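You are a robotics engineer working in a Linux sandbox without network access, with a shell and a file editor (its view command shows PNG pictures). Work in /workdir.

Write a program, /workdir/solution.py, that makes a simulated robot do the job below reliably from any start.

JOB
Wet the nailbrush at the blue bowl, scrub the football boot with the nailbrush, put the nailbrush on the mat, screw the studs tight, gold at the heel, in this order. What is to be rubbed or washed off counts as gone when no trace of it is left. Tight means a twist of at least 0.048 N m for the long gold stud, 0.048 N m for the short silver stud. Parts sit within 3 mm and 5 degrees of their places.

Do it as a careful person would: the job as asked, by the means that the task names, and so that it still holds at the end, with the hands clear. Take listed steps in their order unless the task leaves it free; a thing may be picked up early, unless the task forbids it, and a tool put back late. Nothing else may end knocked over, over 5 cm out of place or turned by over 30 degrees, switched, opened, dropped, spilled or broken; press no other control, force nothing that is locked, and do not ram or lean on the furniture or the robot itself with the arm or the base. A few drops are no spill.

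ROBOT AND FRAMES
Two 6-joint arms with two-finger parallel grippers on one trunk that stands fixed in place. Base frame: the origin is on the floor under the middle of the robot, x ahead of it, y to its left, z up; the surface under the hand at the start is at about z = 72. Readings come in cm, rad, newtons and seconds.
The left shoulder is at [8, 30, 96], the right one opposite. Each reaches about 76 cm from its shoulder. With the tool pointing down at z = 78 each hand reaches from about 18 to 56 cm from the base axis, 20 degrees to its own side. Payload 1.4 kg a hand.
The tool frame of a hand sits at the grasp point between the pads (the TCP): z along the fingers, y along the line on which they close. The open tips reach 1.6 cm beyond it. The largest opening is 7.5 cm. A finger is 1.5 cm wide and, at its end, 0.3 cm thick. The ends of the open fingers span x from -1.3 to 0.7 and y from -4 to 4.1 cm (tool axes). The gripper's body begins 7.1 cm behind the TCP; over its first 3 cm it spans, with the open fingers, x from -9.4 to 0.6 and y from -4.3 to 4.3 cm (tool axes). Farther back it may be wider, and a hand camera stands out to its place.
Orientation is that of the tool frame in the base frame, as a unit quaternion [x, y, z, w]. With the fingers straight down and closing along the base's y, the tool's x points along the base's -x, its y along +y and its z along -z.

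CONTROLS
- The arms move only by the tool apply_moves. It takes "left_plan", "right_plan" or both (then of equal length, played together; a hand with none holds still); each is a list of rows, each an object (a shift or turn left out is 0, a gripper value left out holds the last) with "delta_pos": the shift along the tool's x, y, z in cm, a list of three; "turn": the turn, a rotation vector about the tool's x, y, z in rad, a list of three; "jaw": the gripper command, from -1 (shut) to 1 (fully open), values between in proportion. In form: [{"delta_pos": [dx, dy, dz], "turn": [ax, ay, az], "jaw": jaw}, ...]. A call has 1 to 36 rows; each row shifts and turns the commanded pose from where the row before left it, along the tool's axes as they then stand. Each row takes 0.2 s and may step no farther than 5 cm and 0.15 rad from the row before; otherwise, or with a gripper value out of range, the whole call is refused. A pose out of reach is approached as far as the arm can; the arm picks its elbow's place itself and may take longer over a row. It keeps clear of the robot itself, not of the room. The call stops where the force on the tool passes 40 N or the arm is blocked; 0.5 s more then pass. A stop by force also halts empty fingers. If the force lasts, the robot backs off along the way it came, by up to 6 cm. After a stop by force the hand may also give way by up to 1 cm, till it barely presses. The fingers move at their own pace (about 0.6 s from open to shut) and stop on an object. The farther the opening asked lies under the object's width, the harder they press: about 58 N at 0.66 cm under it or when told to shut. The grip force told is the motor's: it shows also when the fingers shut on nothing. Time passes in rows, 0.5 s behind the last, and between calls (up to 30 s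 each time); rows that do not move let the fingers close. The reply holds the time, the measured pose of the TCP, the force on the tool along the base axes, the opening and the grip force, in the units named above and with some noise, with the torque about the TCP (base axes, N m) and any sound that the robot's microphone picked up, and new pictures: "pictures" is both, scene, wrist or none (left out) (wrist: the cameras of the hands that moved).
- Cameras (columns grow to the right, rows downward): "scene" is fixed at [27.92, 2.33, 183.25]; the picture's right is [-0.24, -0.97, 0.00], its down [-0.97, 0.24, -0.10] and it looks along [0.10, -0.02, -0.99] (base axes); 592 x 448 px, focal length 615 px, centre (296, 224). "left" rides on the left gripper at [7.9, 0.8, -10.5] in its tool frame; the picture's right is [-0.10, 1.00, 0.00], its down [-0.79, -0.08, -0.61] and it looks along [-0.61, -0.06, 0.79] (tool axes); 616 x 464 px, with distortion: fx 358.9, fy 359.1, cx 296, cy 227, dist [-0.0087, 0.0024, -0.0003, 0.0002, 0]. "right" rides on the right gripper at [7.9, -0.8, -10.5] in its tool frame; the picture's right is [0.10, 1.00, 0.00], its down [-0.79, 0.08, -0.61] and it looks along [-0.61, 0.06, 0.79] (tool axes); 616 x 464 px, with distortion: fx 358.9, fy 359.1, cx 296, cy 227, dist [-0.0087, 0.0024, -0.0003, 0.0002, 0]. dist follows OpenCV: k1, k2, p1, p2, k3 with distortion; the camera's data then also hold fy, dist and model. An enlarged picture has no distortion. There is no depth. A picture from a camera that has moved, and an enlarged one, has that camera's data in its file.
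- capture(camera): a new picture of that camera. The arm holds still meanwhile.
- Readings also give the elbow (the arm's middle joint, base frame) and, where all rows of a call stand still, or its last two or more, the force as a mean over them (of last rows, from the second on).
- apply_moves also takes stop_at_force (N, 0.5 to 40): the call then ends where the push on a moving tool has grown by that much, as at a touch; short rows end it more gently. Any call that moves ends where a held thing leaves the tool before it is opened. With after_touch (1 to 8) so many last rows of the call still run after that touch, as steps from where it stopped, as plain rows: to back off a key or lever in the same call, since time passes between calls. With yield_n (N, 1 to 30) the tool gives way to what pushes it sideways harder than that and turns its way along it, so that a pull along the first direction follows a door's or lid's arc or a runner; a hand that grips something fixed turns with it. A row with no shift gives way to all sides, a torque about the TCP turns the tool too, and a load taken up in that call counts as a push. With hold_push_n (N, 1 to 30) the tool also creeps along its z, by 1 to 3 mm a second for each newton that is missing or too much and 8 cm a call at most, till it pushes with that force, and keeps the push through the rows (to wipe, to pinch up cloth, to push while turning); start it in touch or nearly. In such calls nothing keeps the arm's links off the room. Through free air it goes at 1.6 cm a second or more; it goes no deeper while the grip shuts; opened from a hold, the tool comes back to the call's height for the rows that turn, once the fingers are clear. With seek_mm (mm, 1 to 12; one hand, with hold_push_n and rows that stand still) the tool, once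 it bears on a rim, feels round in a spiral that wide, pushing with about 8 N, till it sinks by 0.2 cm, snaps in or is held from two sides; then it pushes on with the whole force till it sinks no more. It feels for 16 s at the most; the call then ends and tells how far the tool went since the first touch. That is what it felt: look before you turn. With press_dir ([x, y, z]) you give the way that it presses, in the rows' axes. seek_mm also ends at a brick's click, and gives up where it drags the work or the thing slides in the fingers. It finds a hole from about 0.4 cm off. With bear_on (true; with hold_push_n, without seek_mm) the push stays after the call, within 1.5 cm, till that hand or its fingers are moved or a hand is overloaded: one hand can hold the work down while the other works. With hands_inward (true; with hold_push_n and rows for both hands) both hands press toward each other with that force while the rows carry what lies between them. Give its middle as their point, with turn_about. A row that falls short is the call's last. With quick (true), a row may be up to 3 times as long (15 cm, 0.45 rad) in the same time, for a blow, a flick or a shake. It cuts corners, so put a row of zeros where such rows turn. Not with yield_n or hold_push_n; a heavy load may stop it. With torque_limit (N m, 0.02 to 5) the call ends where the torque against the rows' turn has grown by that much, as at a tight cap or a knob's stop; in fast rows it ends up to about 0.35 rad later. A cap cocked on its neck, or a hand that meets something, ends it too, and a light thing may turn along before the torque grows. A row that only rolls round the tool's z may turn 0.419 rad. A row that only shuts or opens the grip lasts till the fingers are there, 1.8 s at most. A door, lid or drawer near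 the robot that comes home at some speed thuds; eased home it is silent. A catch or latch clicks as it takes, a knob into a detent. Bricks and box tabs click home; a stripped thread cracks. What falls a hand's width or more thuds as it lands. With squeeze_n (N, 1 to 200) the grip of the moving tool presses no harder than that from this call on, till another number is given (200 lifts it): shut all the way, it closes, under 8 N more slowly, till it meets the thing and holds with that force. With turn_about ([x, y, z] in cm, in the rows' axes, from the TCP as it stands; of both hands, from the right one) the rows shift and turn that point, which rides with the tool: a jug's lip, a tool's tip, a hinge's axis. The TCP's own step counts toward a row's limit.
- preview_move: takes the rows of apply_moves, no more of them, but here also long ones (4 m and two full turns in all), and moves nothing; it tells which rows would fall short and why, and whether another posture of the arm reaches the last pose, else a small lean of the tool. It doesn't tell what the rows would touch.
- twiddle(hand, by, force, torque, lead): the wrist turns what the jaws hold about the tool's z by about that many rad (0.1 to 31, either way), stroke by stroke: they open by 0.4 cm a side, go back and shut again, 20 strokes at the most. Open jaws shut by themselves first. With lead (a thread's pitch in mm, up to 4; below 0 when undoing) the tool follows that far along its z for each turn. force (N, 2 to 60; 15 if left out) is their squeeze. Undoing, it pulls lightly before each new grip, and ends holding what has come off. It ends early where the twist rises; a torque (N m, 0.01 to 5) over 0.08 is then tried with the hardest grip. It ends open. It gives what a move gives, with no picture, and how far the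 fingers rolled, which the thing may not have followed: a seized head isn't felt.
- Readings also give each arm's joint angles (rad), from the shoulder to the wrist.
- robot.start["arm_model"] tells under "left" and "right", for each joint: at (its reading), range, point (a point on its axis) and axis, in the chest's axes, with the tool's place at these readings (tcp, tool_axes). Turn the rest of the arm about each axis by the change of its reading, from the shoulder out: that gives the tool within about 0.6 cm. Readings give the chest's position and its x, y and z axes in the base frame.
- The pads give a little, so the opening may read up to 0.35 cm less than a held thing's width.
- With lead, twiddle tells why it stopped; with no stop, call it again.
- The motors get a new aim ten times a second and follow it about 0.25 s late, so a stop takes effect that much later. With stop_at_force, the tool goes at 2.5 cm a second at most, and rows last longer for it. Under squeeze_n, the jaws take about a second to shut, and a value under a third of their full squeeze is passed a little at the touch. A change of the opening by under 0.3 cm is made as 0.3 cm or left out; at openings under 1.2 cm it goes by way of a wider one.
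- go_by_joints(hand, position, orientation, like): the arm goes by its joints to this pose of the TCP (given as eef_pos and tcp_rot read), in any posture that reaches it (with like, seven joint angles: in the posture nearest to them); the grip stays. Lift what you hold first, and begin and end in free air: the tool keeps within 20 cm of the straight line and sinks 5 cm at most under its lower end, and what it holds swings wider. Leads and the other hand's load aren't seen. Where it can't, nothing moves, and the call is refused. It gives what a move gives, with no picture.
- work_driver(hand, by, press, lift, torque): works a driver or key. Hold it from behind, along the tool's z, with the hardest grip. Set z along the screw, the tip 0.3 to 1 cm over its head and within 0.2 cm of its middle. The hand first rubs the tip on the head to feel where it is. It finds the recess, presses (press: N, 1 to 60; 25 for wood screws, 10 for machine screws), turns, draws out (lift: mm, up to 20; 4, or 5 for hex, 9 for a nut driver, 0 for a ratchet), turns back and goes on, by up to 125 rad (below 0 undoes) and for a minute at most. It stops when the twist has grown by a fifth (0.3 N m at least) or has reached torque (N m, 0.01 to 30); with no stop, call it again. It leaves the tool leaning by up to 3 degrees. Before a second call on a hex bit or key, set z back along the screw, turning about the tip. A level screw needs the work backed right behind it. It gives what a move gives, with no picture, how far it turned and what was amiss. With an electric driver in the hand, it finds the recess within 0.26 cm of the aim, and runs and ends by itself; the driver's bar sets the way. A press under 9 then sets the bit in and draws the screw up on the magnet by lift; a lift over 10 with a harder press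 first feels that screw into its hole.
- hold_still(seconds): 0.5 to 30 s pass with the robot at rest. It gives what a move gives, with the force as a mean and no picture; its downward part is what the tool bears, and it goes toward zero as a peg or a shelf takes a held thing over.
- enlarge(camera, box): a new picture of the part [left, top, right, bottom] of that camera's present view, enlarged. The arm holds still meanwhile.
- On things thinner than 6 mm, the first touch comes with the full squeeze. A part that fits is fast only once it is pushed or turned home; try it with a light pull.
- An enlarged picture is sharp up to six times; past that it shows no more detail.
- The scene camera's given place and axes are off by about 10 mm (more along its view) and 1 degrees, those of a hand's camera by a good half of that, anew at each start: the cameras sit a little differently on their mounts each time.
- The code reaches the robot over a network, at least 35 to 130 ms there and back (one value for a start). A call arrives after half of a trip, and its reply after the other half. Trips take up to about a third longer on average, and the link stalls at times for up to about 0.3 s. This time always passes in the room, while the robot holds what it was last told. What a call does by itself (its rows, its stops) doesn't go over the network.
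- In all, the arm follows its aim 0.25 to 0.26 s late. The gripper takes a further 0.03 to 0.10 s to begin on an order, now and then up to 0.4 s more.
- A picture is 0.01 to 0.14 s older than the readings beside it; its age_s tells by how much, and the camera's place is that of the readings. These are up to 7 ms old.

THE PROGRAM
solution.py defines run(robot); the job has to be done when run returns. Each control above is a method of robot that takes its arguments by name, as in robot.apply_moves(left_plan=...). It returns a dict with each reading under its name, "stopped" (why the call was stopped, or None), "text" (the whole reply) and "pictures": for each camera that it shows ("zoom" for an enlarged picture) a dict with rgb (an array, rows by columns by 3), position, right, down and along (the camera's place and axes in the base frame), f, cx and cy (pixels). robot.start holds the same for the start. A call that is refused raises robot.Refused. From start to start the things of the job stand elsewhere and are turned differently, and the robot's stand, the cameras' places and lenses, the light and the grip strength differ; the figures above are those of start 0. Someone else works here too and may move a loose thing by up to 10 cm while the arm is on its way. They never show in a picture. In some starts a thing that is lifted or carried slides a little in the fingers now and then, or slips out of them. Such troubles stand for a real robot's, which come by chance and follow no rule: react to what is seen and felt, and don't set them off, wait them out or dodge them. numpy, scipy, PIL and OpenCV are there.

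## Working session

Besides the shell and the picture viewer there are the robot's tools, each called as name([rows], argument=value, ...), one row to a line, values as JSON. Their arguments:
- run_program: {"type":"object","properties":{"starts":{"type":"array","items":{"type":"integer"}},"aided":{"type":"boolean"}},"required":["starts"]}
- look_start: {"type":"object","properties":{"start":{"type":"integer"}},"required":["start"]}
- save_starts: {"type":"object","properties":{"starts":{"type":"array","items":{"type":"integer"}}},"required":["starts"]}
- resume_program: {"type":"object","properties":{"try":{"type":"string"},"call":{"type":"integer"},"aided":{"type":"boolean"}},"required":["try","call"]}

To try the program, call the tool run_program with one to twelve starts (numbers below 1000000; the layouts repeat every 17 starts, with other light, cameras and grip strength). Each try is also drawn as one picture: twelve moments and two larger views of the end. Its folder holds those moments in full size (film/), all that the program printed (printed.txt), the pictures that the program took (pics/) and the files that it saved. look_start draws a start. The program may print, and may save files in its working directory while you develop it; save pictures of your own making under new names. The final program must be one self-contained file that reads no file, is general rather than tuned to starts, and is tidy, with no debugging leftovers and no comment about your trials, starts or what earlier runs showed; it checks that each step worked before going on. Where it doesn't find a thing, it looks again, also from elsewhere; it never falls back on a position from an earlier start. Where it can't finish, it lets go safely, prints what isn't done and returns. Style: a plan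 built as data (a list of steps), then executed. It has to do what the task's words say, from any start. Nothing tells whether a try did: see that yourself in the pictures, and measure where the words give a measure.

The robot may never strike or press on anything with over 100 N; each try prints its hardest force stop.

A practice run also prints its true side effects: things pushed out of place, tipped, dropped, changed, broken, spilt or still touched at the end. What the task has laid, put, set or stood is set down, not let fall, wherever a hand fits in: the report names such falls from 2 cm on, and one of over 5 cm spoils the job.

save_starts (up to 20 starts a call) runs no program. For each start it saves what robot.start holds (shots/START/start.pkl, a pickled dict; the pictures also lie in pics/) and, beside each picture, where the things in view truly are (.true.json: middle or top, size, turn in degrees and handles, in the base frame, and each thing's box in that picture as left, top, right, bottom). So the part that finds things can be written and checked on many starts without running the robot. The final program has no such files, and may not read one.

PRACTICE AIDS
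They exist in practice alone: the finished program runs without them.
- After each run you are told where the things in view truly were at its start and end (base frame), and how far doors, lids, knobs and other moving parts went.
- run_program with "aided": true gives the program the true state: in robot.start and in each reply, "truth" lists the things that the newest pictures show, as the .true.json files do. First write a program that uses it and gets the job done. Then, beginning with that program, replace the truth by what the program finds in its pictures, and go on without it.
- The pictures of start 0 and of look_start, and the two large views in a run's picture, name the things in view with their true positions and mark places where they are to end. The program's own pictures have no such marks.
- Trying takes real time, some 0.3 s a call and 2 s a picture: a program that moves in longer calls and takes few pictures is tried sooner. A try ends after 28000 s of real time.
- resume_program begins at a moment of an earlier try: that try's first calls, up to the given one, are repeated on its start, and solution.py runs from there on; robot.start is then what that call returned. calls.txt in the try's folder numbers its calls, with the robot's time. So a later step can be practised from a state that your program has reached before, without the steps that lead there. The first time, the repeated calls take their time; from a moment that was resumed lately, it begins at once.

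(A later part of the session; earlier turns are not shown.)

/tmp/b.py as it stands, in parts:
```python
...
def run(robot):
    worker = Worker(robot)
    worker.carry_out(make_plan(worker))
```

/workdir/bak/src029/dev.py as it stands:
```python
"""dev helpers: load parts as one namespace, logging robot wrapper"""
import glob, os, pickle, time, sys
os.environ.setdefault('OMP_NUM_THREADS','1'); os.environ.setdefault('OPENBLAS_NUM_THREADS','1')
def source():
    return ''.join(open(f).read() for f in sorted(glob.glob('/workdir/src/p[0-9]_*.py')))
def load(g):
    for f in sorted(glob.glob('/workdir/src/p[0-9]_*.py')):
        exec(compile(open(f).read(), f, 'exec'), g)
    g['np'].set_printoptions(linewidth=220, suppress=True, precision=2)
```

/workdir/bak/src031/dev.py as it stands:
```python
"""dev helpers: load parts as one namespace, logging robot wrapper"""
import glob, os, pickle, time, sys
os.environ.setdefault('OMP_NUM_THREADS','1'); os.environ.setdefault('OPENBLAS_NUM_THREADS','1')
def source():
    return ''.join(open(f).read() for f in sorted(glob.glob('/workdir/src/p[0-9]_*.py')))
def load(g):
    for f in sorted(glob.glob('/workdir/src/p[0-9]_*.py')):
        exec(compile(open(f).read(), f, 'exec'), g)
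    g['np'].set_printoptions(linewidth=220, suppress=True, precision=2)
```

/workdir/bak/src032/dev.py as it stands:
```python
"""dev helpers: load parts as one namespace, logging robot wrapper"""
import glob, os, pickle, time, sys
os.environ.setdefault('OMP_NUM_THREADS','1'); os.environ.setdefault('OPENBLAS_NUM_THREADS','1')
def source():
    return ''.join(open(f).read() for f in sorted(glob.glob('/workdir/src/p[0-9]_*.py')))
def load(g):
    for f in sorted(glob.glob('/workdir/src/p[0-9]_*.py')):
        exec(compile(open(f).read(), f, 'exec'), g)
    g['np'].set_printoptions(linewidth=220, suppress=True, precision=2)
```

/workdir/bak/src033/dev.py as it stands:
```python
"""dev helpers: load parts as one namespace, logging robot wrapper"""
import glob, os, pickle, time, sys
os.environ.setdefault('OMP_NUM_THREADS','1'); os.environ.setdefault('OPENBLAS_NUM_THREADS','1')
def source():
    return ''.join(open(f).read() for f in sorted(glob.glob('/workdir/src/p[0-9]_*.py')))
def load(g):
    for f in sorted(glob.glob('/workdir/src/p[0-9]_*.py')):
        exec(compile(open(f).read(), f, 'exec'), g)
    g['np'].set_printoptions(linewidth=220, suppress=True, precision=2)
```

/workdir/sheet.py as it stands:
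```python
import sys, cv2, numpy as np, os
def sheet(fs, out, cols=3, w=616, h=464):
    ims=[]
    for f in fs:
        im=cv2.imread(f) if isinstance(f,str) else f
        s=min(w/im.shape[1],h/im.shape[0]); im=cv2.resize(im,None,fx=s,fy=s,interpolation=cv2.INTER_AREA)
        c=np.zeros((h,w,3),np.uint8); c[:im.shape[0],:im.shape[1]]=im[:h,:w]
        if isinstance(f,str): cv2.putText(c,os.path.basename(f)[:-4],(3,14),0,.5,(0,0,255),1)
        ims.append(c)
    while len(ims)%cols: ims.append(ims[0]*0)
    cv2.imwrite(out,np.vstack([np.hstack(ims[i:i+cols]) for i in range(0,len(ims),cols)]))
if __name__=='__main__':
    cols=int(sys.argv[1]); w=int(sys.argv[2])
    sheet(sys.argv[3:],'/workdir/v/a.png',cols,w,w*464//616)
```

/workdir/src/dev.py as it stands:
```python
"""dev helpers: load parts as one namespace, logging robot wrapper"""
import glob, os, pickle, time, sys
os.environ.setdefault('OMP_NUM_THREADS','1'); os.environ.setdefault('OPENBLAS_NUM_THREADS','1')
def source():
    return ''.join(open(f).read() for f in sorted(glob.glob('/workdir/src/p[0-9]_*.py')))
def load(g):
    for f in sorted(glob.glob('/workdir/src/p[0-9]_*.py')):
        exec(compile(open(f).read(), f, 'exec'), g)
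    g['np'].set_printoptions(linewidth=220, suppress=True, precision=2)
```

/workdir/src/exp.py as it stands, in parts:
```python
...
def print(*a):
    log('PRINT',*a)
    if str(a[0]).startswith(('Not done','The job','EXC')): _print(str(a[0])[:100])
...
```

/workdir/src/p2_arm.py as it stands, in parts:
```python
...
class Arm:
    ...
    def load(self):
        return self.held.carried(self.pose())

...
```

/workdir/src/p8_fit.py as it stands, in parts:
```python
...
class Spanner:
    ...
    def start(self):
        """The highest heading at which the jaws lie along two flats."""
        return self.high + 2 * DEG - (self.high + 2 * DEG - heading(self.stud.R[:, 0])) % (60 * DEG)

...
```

View /workdir/v/a.png

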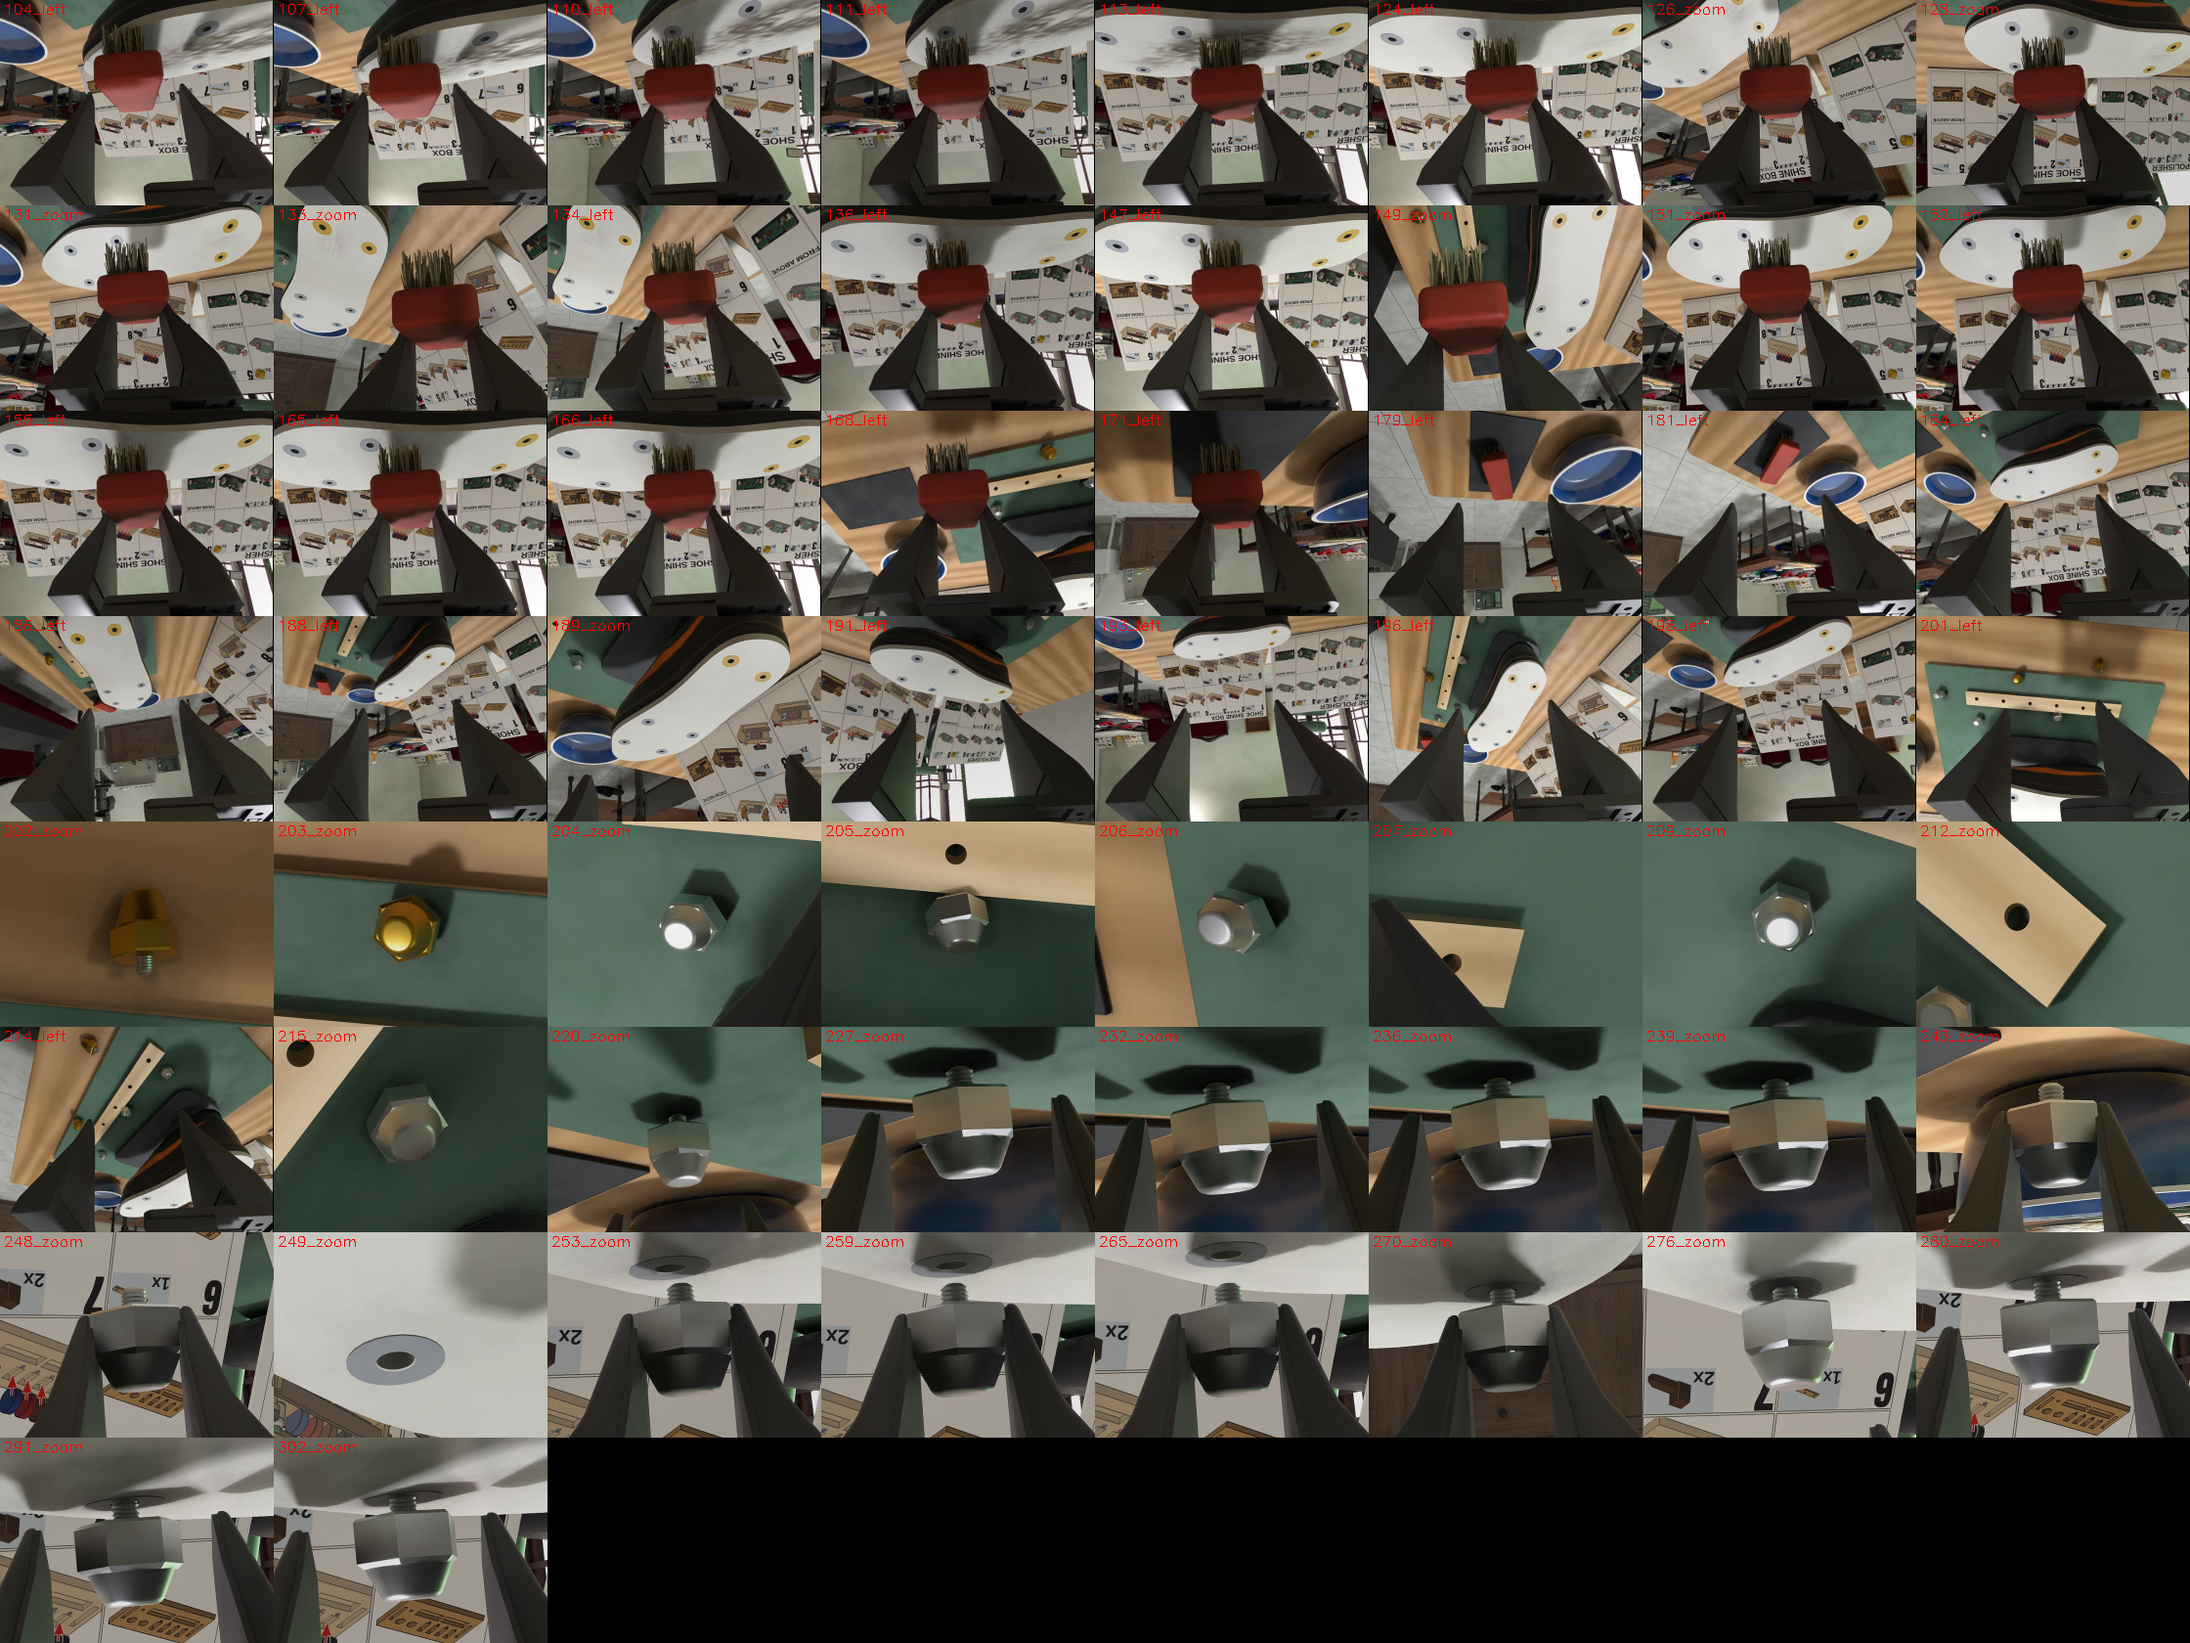

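```bash
cd /workdir; python3 - <<'EOF'
import numpy as np,cv2
from PIL import Image
ims=[]
for f in ('134_left','149_zoom','186_left','189_zoom'):
    a=np.array(Image.open('/workdir/runs/033_start164/pics/%s.png'%f).convert('L').resize((616,464))).astype('f')
    a=cv2.GaussianBlur(a,(0,0),.8); d=a-cv2.medianBlur(a.astype(np.uint8),41)
    im=np.clip(128+8*d,0,255).astype(np.uint8); cv2.putText(im,f,(4,420),0,.9,255,2); ims.append(im)
Image.fromarray(np.vstack([np.hstack(ims[:2]),np.hstack(ims[2:])])).save('/workdir/v/b.png')
EOF
```

```text
(no output)
```

View /workdir/v/b.png

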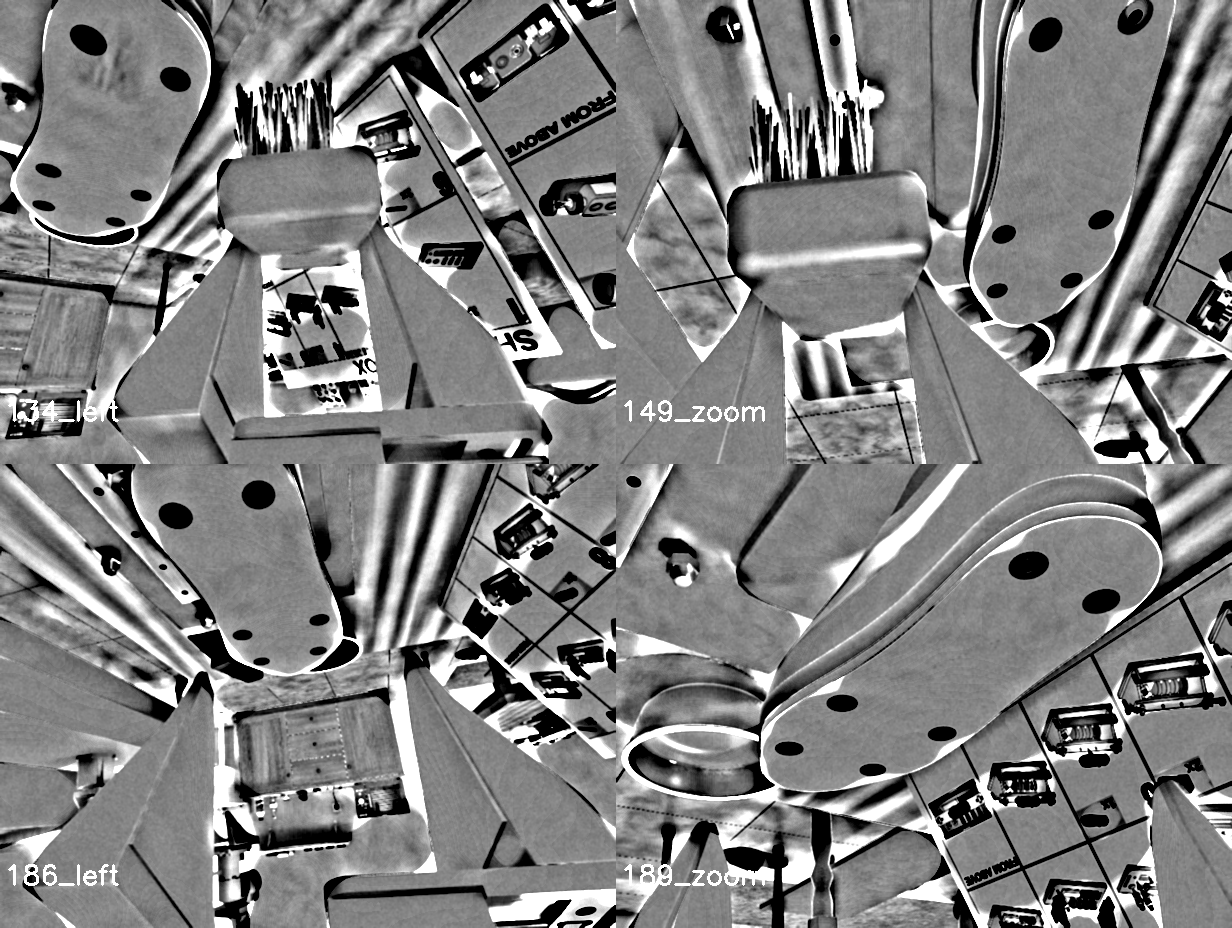

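```bash
cd /workdir; awk '$2>380 && $2<620' runs/033_start155/calls.txt | awk '{printf "%s:%s:%s ", $1,$2,substr($4,1,3)}' | fold -w 200; echo; sed -n 990,1001p runs/032_start152/calls.txt; cat full.py | head -80
```

```text
199:381.5:app 200:382.3:app 201:382.4:enl 202:383.7:app 203:384.7:app 204:385.6:app 205:386.6:app 206:387.4:app 207:387.4:enl 208:388.7:app 209:390.0:app 210:391.4:app 211:392.1:go_ 212:392.2:enl 213:
393.8:app 214:394.6:go_ 215:395.3:app 216:395.4:enl 217:395.6:enl 218:396.0:enl 219:397.1:app 220:398.2:app 221:399.0:app 222:399.1:enl 223:400.4:app 224:401.4:app 225:402.4:app 226:402.5:enl 227:409.
2:app 228:410.8:app 229:412.4:app 230:412.4:enl 231:413.4:app 232:415.2:app 233:416.8:app 234:419.8:app 235:420.6:go_ 236:420.6:enl 237:422.0:app 238:423.5:app 239:424.7:app 240:424.7:enl 241:425.9:ap
p 242:428.9:app 243:430.4:app 244:431.4:app 245:433.5:app 246:436.5:app 247:439.4:app 248:440.4:app 249:442.7:app 250:445.4:app 251:448.9:app 252:449.9:app 253:452.0:app 254:454.9:app 255:457.9:app 25
6:458.9:app 257:461.4:app 258:461.5:enl 259:462.6:app 260:465.4:app 261:467.8:app 262:468.7:app 263:470.9:app 264:473.8:app 265:476.8:app 266:477.7:app 267:479.9:app 268:482.7:app 269:486.4:app 270:48
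7.4:app 271:489.5:app 272:492.5:app 273:496.3:app 274:497.2:app 275:499.8:app 276:499.8:enl 277:500.9:app 278:503.7:app 279:506.7:app 280:507.6:app 281:509.8:app 282:512.8:app 283:516.2:app 284:517.1:
app 285:519.3:app 286:522.3:app 287:526.5:app 288:527.4:app 289:529.6:app 290:532.7:app 291:535.7:app 292:536.7:app 293:539.2:app 294:539.3:enl 295:540.4:app 296:543.6:app 297:546.7:app 298:547.6:app 
299:549.8:app 300:552.7:app 301:556.0:app 302:557.0:app 303:559.2:app 304:562.0:app 305:565.5:app 306:566.4:app 307:568.6:app 308:571.8:app 309:574.7:app 310:575.7:app 311:578.2:app 312:578.3:enl 313:
579.5:app 314:582.2:app 315:585.8:app 316:586.8:app 317:589.0:app 318:592.0:app 319:595.4:app 320:596.3:app 321:598.6:app 322:601.3:app 323:605.1:app 324:606.1:app 325:608.3:app 326:611.1:app 327:614.
1:app 328:615.0:app 329:617.6:app 330:617.6:enl 331:618.8:app 
990 2105.2 s apply_moves
991 2106.2 s apply_moves
992 2107.0 s apply_moves
993 2107.1 s enlarge
994 2108.4 s apply_moves
995 2109.4 s apply_moves
996 2110.5 s apply_moves
997 2111.9 s apply_moves
998 2112.7 s go_by_joints
999 2112.7 s enlarge
1000 2114.2 s apply_moves
1001 2115.0 s go_by_joints
import sys; sys.path.insert(0,'/workdir/src')
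import dev,pickle,time; dev.load(globals()); exec(open('/workdir/src/exp.py').read())
@guard
def run(robot):
    J=Worker(robot); spy_all(robot,J); J.carry_out(make_plan(J))
```

```bash
cd /workdir; P=runs/033_start155/pics; Q=runs/032_start152/pics; ls $P | awk -F_ '$1>185 && $1<232' | grep png | tr '\n' ' '; python3 sheet.py 4 480 $P/201_zoom.png $P/207_zoom.png $P/212_zoom.png $P/222_zoom.png $Q/993_zoom.png $Q/999_zoom.png $P/226_zoom.png $P/230_zoom.png; for f in $P/201_zoom $P/207_zoom $P/212_zoom $Q/993_zoom; do python3 -c "
import json;d=json.load(open('$f.json'));print({k:d[k] for k in ('position','along','right')})"; done
```

```text
187_left.png 190_left.png 192_left.png 193_zoom.png 196_left.png 197_zoom.png 198_zoom.png 199_zoom.png 200_zoom.png 201_zoom.png 202_zoom.png 203_zoom.png 205_zoom.png 208_zoom.png 213_zoom.png 219_zoom.png 224_zoom.png 228_zoom.png 229_zoom.png {'position': [34.63, 25.84, 101.25], 'along': [0.4953, -0.0385, -0.8679], 'right': [0.0314, 0.9991, -0.0264]}[ WARN:0@0.041] global loadsave.cpp:275 findDecoder imread_('runs/033_start155/pics/207_zoom.png'): can't open/read file: check file path/integrity
Traceback (most recent call last):
  File "/workdir/sheet.py", line 14, in <module>
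    sheet(sys.argv[3:],'/workdir/v/a.png',cols,w,w*464//616)
    ~~~~~^^^^^^^^^^^^^^^^^^^^^^^^^^^^^^^^^^^^^^^^^^^^^^^^^^^
  File "/workdir/sheet.py", line 6, in sheet
    s=min(w/im.shape[1],h/im.shape[0]); im=cv2.resize(im,None,fx=s,fy=s,interpolation=cv2.INTER_AREA)
            ^^^^^^^^
AttributeError: 'NoneType' object has no attribute 'shape'
Traceback (most recent call last):
  File "<string>", line 2, in <module>
    import json;d=json.load(open('runs/033_start155/pics/207_zoom.json'));print({k:d[k] for k in ('position','along','right')})
                            ~~~~^^^^^^^^^^^^^^^^^^^^^^^^^^^^^^^^^^^^^^^^
FileNotFoundError: [Errno 2] No such file or directory: 'runs/033_start155/pics/207_zoom.json'
Traceback (most recent call last):
  File "<string>", line 2, in <module>
    import json;d=json.load(open('runs/033_start155/pics/212_zoom.json'));print({k:d[k] for k in ('position','along','right')})
                            ~~~~^^^^^^^^^^^^^^^^^^^^^^^^^^^^^^^^^^^^^^^^
FileNotFoundError: [Errno 2] No such file or directory: 'runs/033_start155/pics/212_zoom.json'
Traceback (most recent call last):
  File "<string>", line 2, in <module>
    import json;d=json.load(open('runs/032_start152/pics/993_zoom.json'));print({k:d[k] for k in ('position','along','right')})
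                            ~~~~^^^^^^^^^^^^^^^^^^^^^^^^^^^^^^^^^^^^^^^^
FileNotFoundError: [Errno 2] No such file or directory: 'runs/032_start152/pics/993_zoom.json'
```

View /workdir/v/a.png

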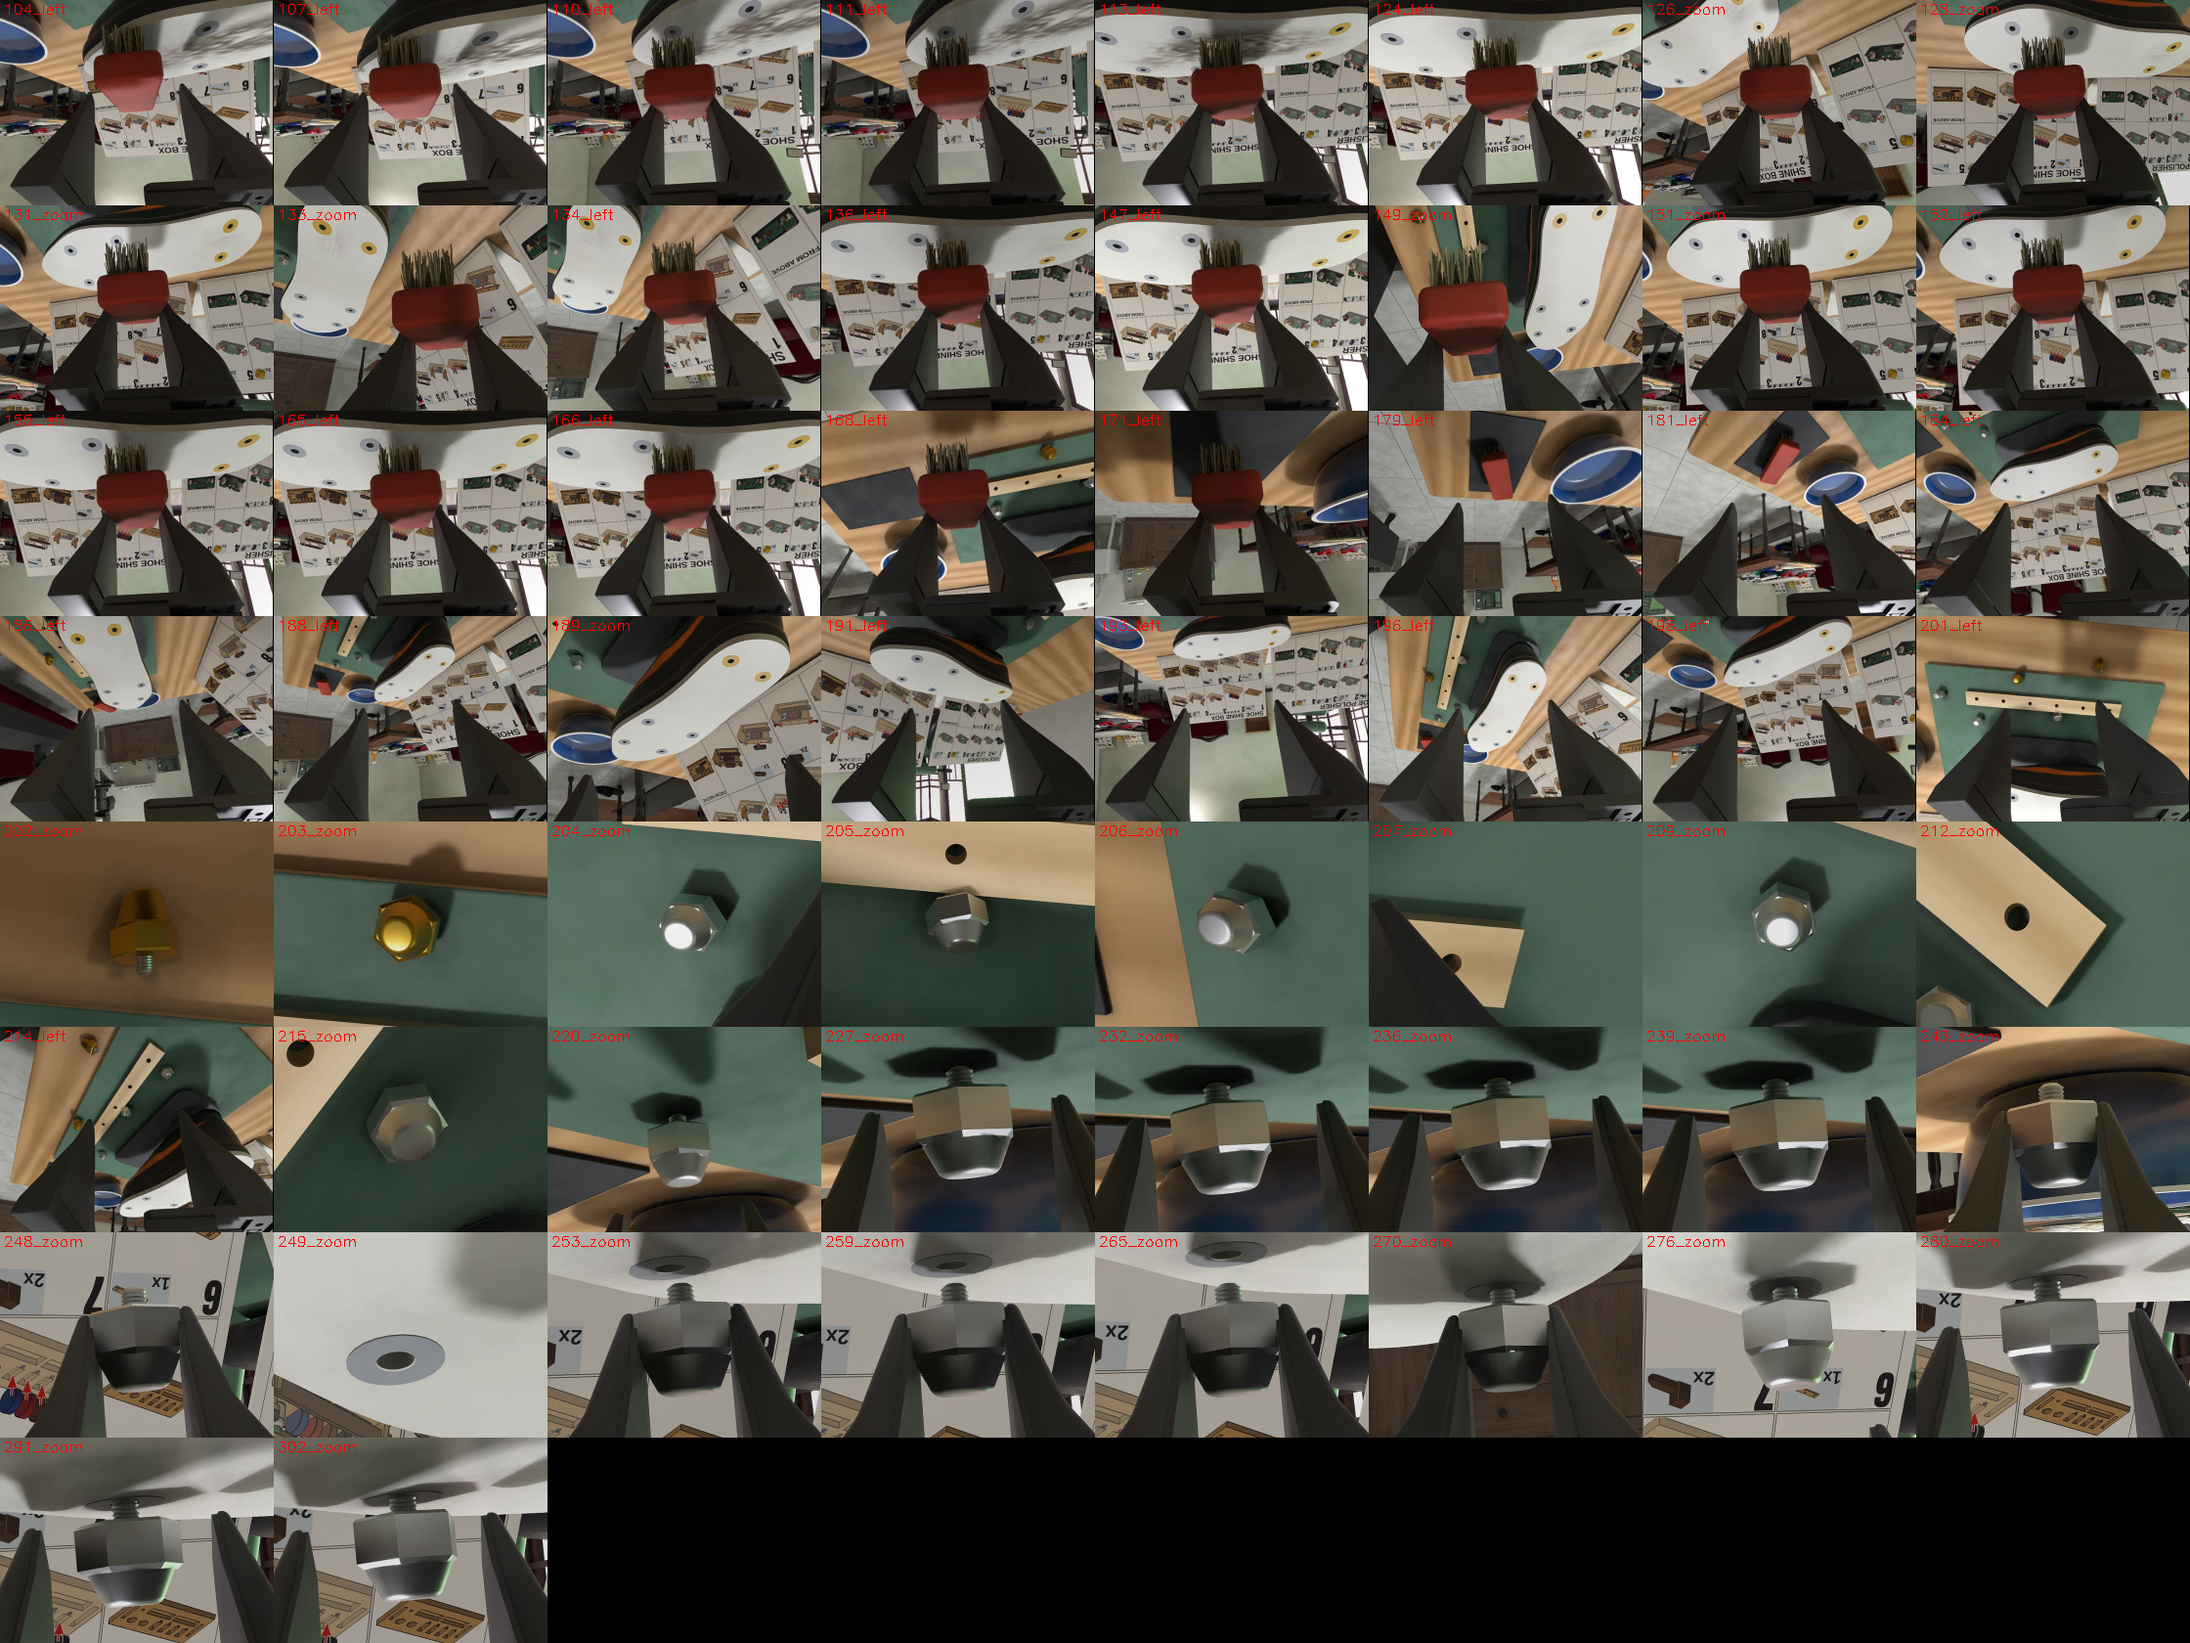

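```bash
cd /workdir; cat > /tmp/pm.py <<'EOF'
import glob,sys,json,subprocess
def picmap(run):
    calls=[(int(l.split()[0]),float(l.split()[1])) for l in open(run+'/calls.txt') if l.split() and l.split()[-1] in('capture','enlarge')]
    fs=[f for f in sorted(glob.glob(run+'/pics/*.png'),key=lambda f:int(f.split('/')[-1].split('_')[0])) if not f.split('/')[-1].startswith('000')]
    assert len(calls)==len(fs),(len(calls),len(fs))
    return {c:f for (c,t),f in zip(calls,fs)}
EOF
python3 - <<'EOF'
exec(open('/tmp/pm.py').read())
a=picmap('/workdir/runs/033_start155'); b=picmap('/workdir/runs/032_start152')
fs=[a[201],a[207],a[212],a[222],b[993],b[999]]
for f in fs:
    d=json.load(open(f[:-4]+'.json')); print(f[-25:],d['position'],d['along'],d['right'])
subprocess.run(['python3','sheet.py','3','480']+fs)
EOF
```

```text
tart155/pics/236_zoom.png [51.46, 6.23, 89.77] [0.7652, 0.6433, -0.0255] [-0.6411, 0.765, 0.0624]
tart155/pics/242_zoom.png [51.59, 5.88, 89.05] [0.7424, 0.6694, -0.0272] [-0.6682, 0.7427, 0.0414]
tart155/pics/248_zoom.png [51.86, 6.46, 92.02] [0.7565, 0.6539, -0.0044] [-0.6524, 0.7552, 0.0632]
tart155/pics/258_zoom.png [51.9, 5.92, 88.58] [0.7502, 0.6611, 0.0128] [-0.6606, 0.7486, 0.0576]
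art152/pics/1058_zoom.png [40.26, 17.04, 89.8] [0.559, 0.8203, -0.1206] [-0.8167, 0.5699, 0.0907]
art152/pics/1064_zoom.png [40.5, 17.49, 92.68] [0.5474, 0.831, -0.0995] [-0.8263, 0.5554, 0.0929]
```

View /workdir/v/a.png

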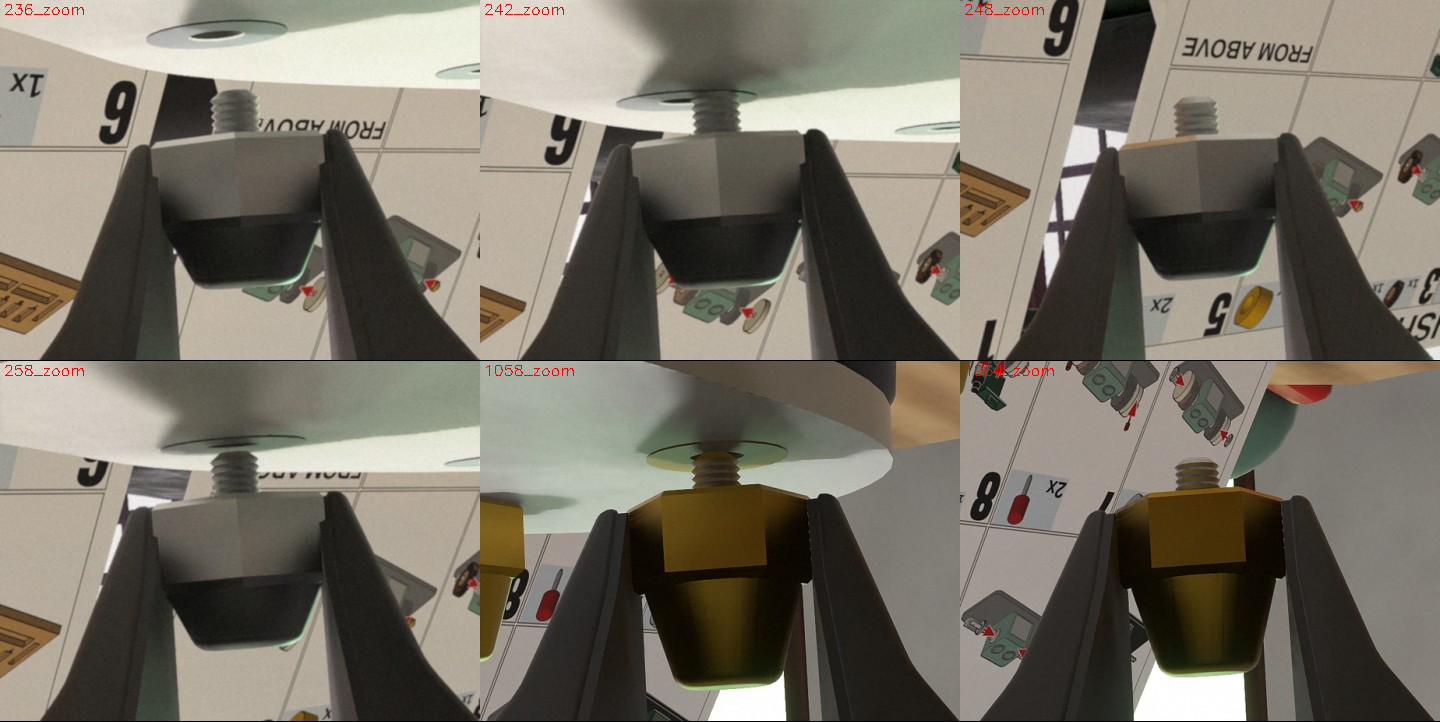

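```bash
cd /workdir; grep -h -o "^    ! [0-9]* [a-z_]* stopped in row [0-9]* ([a-z]* hand): the force on the tool passed its limit at [0-9]* N" runs/*/log.txt | awk '{print $(NF-1)}' | sort -n | uniq -c; grep -A1 "^    ! .*passed its limit" runs/0[2-3]*/log.txt | grep TROUBLE | sed 's/Stopped.*\[/[/' | cut -c1-200; grep -c . /dev/null; sed -n 1,80p src/exp.py | cut -c1-220
```

```text
      9 40
      1 44
runs/024_start54/log.txt-TROUBLE ['screw_in:468', 'fetch:331', 'take_stud:267', 'travel:157', 'send:185']
runs/024_start54/log.txt-TROUBLE ['screw_in:468', 'fetch:331', 'take_stud:267', 'travel:157', 'send:185']
runs/024_start61/log.txt-TROUBLE ['screw_in:468', 'fetch:331', 'take_stud:267', 'travel:157', 'send:185']
runs/024_start61/log.txt-TROUBLE ['screw_in:468', 'fetch:331', 'take_stud:267', 'travel:157', 'send:185']
runs/032_start152/log.txt-TROUBLE ['screw_in:374', 'start_thread:296', 'aim_stud:320', 'settle:281', 'nudge:265', 'send:187']
0
import json
LOG=[]
def truth(robot,arm=None):
    r=robot.capture(camera=arm.side if arm else 'scene'); return r['truth']
def near(T,p,name='stud'):
    c=[t for t in T if name in t['name']]
    return min(c,key=lambda t:np.linalg.norm(np.array(t['centre'])-p)) if c else None
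def quick_cal(sc,arm,count=7):
    boot=sc.boot
    p,R=arm.pose(); arm.line((p+[0,0,7],R),rest=0); arm.resync()
    q,eye=sc.lookouts(arm,boot.sockets,(22,27,33,40))
    steep=unit(eye-boot.p)[:,2]; k=steep>min(.5,steep.max()-.15); q,eye=q[k],eye[k]
    for g in spread_out(q,q[np.linalg.norm(q-np.median(q,0),axis=1).argmin()],count):
        sc.travel(arm,arm.pose_at(g)); v=arm.look()
        arm.brightest=np.maximum(arm.brightest,v.rgb.max(2))
        ok=boot.sight(arm,v)
        if ok: rms=arm.calibrate()
        log('cal',len(q),g,ok,len(arm.sightings[-1][2]) if ok else 0,round(rms,2) if ok else '')
    arm.tips=finger_tips(arm); rms=arm.calibrate()
    e=arm.error;log('calibrated',arm.side,arm.tips is not None,round(rms,2),'off',e[:6]/DEG,'shift',e[6:9],'cam',e[9:12],e[12:15]/DEG,'lash',(BACKLASH+e[16:])/DEG)
def guard(f):
    def run(robot):
        import traceback
        try: f(robot)
        except Exception as e:
            log(traceback.format_exc()); print('EXC',repr(e)[:100])
    return run
def save_state(name,*arms):
    pickle.dump([{k:v for k,v in a.__dict__.items() if k not in('robot','reply','lens','chain')}|{'chain':a.chain.__dict__} for a in arms],open(name,'wb'))

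def startno():
    return int(os.getcwd().split('start')[-1])
import os
def gpoint(lean):
    d=np.array([np.sin(lean),0,np.cos(lean)]); f=np.array([-np.cos(lean),0,np.sin(lean)])
    s=np.clip(.2*(1/np.tan(max(lean,.01))-np.tan(lean)),-.35,.7)
    return np.array([.5,0,1.58])-.25*d+s*f
def at(point,yaw,lean,G=None):
    R=attitude(yaw,lean); return point-R@(gpoint(lean) if G is None else G),R
def say(tag,arm,G=np.zeros(3),ref=np.zeros(3)):
    p,R=arm.pose(); r=arm.reply
    print(tag,'t%.0f'%r['clock'],'at',p+R@G-ref,'yaw %.1f'%(heading(R[:,1])/DEG-90),'open %.2f'%arm.opening,'grip',r[arm.side+'_grip_force'],'F',arm.force,'M',r[arm.side+'_moment'],r['stopped'] or '', ' '.join(l for l in
def tz(robot,arm,point,width,ref):
    import json
    arm.lens.p,arm.lens.R=arm.camera(arm.pose()); size=arm.lens.size
    half=size/2*np.clip(width*arm.lens.scale(point)/size[0],1/6,1.); mid=np.clip(arm.lens.pixels(point),half,size-half)
    r=robot.enlarge(camera=arm.side,box=[float(v) for v in np.r_[mid-half,mid+half]])
    t=near(r.get('truth',[]),point)
    if t: print('   truth',np.array(t['centre'])-ref,t['yaw'],t['tilt'])
    return arm.view(r['pictures']['zoom']),t
_log=open('log.txt','w')
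def log(*a):
    _print(*a,file=_log,flush=True)
def say(tag,arm,G=np.zeros(3),ref=np.zeros(3)):
    p,R=arm.pose(); r=arm.reply
    log(tag,'t%.0f'%r['clock'],'at',p+R@G-ref,'yaw %.1f'%(heading(R[:,1])/DEG-90),'open %.2f'%arm.opening,'grip',r[arm.side+'_grip_force'],'F',arm.force,'M',r[arm.side+'_moment'],r['stopped'] or '', [l for l in r['text']
TR={}
def tz(robot,arm,point,width):
    arm.lens.p,arm.lens.R=arm.camera(arm.pose()); size=arm.lens.size
    half=size/2*np.clip(width*arm.lens.scale(point)/size[0],1/6,1.); mid=np.clip(arm.lens.pixels(point),half,size-half)
    r=robot.enlarge(camera=arm.side,box=[float(v) for v in np.r_[mid-half,mid+half]])
    TR['t']=near(r.get('truth',[]),point)
    return arm.view(r['pictures']['zoom'])
def tt(ref=0):
    t=TR['t']; return 'truth %s %d/%d'%(np.array(t['centre'])-ref,t['yaw'],t['tilt']) if t else ''
NPIC=[0]
def keep(view,*bodies,sk=None):
    from PIL import Image
    im=(255*(view.rgb/255)**.7).astype(np.uint8).copy()
    for b in bodies:
        P,A,L=b.edges(view.p)
        if sk is not None: k=sk.visible(P); P,A=P[k],A[k]
        for a,c in zip(view.pixels(P-.025*A),view.pixels(P+.025*A)): cv2.line(im,tuple((a*16).astype(int)),tuple((c*16).astype(int)),(255,0,255),1,cv2.LINE_AA,4)
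    NPIC[0]+=1; Image.fromarray(im).save('fit%03d.jpg'%NPIC[0],quality=85); return NPIC[0]
DATA=[]
def stash(tag,view,arm,**k):
    DATA.append(dict(tag=tag,view={a:b for a,b in view.__dict__.items() if a!='rgb'},png=cv2.imencode('.png',view.rgb)[1],pose=arm.pose(),opening=arm.opening,truth=TR.get('t'),q=arm.q,sense=arm.sense,
        **{a:(b.__dict__ if isinstance(b,Body) else b) for a,b in k.items()}))
    with open('data.pkl','ab') as f: pickle.dump(DATA.pop(),f)
def spy(robot):
```

```bash
cd /workdir; cat > solution.py <<'EOF'
def run(robot):
    print(robot.start["text"])
    for _ in range(2):
        r = robot.hold_still(seconds=0.5)
        print({k: r[k] for k in ("left_eef_pos", "left_contact_force", "left_moment", "left_joint angles")})
    robot.capture(camera="left")
EOF
```

```text
(no output)
```

resume_program(try="033_start155", call=208, aided=true)

```text
start 155: the program ran to its end; ended at 391 s after 3 calls; force stops 0; side effects: boot stud5 is still touched; picture: runs/034_start155/film.png
truly, at the start (base frame, cm): nailbrush middle [42.3, -8.2, 74.1], turned 34.0 degrees; blue bowl middle [71.9, -10.8, 74.5], turned 80.0 degrees; football boot middle [60.0, 24.0, 82.0], turned -90.0 degrees; mat top [46.5, -10.0, 72.3], turned -90.0 degrees; long gold stud middle [42.9, 33.0, 74.1], turned 57.0 degrees; long gold stud middle [51.4, 22.9, 74.1], turned -152.0 degrees; short silver stud middle [49.2, 42.2, 73.9], turned 137.0 degrees; short silver stud middle [44.8, 25.6, 73.9], turned -148.0 degrees; short silver stud middle [40.8, 18.9, 73.0], turned 118.0 degrees; short silver stud middle [49.6, 7.4, 73.9], turned 40.0 degrees; small green work board middle [55.0, 24.0, 72.9], turned -90.0 degrees; iron shoe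 last middle [60.0, 24.0, 79.0], turned -90.0 degrees
truly, at the end (base frame, cm): nailbrush middle [46.0, -9.6, 74.1], turned -1.0 degrees; blue bowl middle [71.9, -10.8, 74.5], turned 80.0 degrees; football boot middle [60.0, 23.9, 82.0], turned -90.0 degrees; long gold stud middle [42.9, 33.0, 74.1], turned 57.0 degrees; long gold stud middle [51.4, 22.9, 74.1], turned -152.0 degrees; short silver stud middle [49.2, 42.2, 73.9], turned 137.0 degrees; short silver stud middle [44.8, 25.6, 73.9], turned -148.0 degrees; short silver stud middle [40.8, 18.9, 73.0], turned 118.0 degrees; short silver stud middle [62.5, 15.1, 87.5], turned 105.0 degrees; iron shoe last middle [60.0, 23.9, 79.0], turned -90.0 degrees; small green work board middle [55.0, 23.9, 72.9], turned -90.0 degrees; leaflet middle [90.9, 13.5, 85.3], turned -90.0 degrees
clock: 388.7
left_eef_pos: [61.87, 14.44, 88.59]
left_tcp_rot: [-0.349, 0.831, 0.147, 0.408]
left_contact_force: [3.2, -1.5, 1.2]
left_moment: [-0.04, 0.04, -0.01]
left_opening: 1.6
left_grip_force: 33.0
left_joint angles: [0.435, 1.037, 0.0, 0.791, 0.871, 2.377, 1.037]
left_elbow: [28.39, 19.58, 109.48]
right_eef_pos: [17.11, -58.26, 100.04]
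right_tcp_rot: [0.592, 0.806, 0.012, 0.021]
right_contact_force: [0.1, -1.0, 0.8]
right_moment: [-0.03, 0.03, 0.02]
right_opening: 7.5
right_grip_force: 0.0
right_joint angles: [-1.225, 0.276, 0.0, 1.428, 1.419, 1.529, 0.04]
right_elbow: [9.09, -38.6, 121.41]
left joints allow a turn about the tool's z of: [0.524, -0.873]
chest position: [0.01, 0.01, 96.0]
chest axes: [[1.0, 0.0, 0.0], [0.0, 1.0, 0.0], [0.0, 0.0, 1.0]]
{'left_eef_pos': [61.86, 14.45, 88.58], 'left_contact_force': [3.1, -1.9, 0.2], 'left_moment': [-0.08, 0.08, 0.01], 'left_joint angles': [0.435, 1.037, 0.0, 0.791, 0.871, 2.377, 1.035]}
{'left_eef_pos': [61.85, 14.45, 88.57], 'left_contact_force': [4.0, -2.4, 0.6], 'left_moment': [-0.03, 0.09, 0.01], 'left_joint angles': [0.435, 1.037, 0.0, 0.791, 0.869, 2.377, 1.035]}
```

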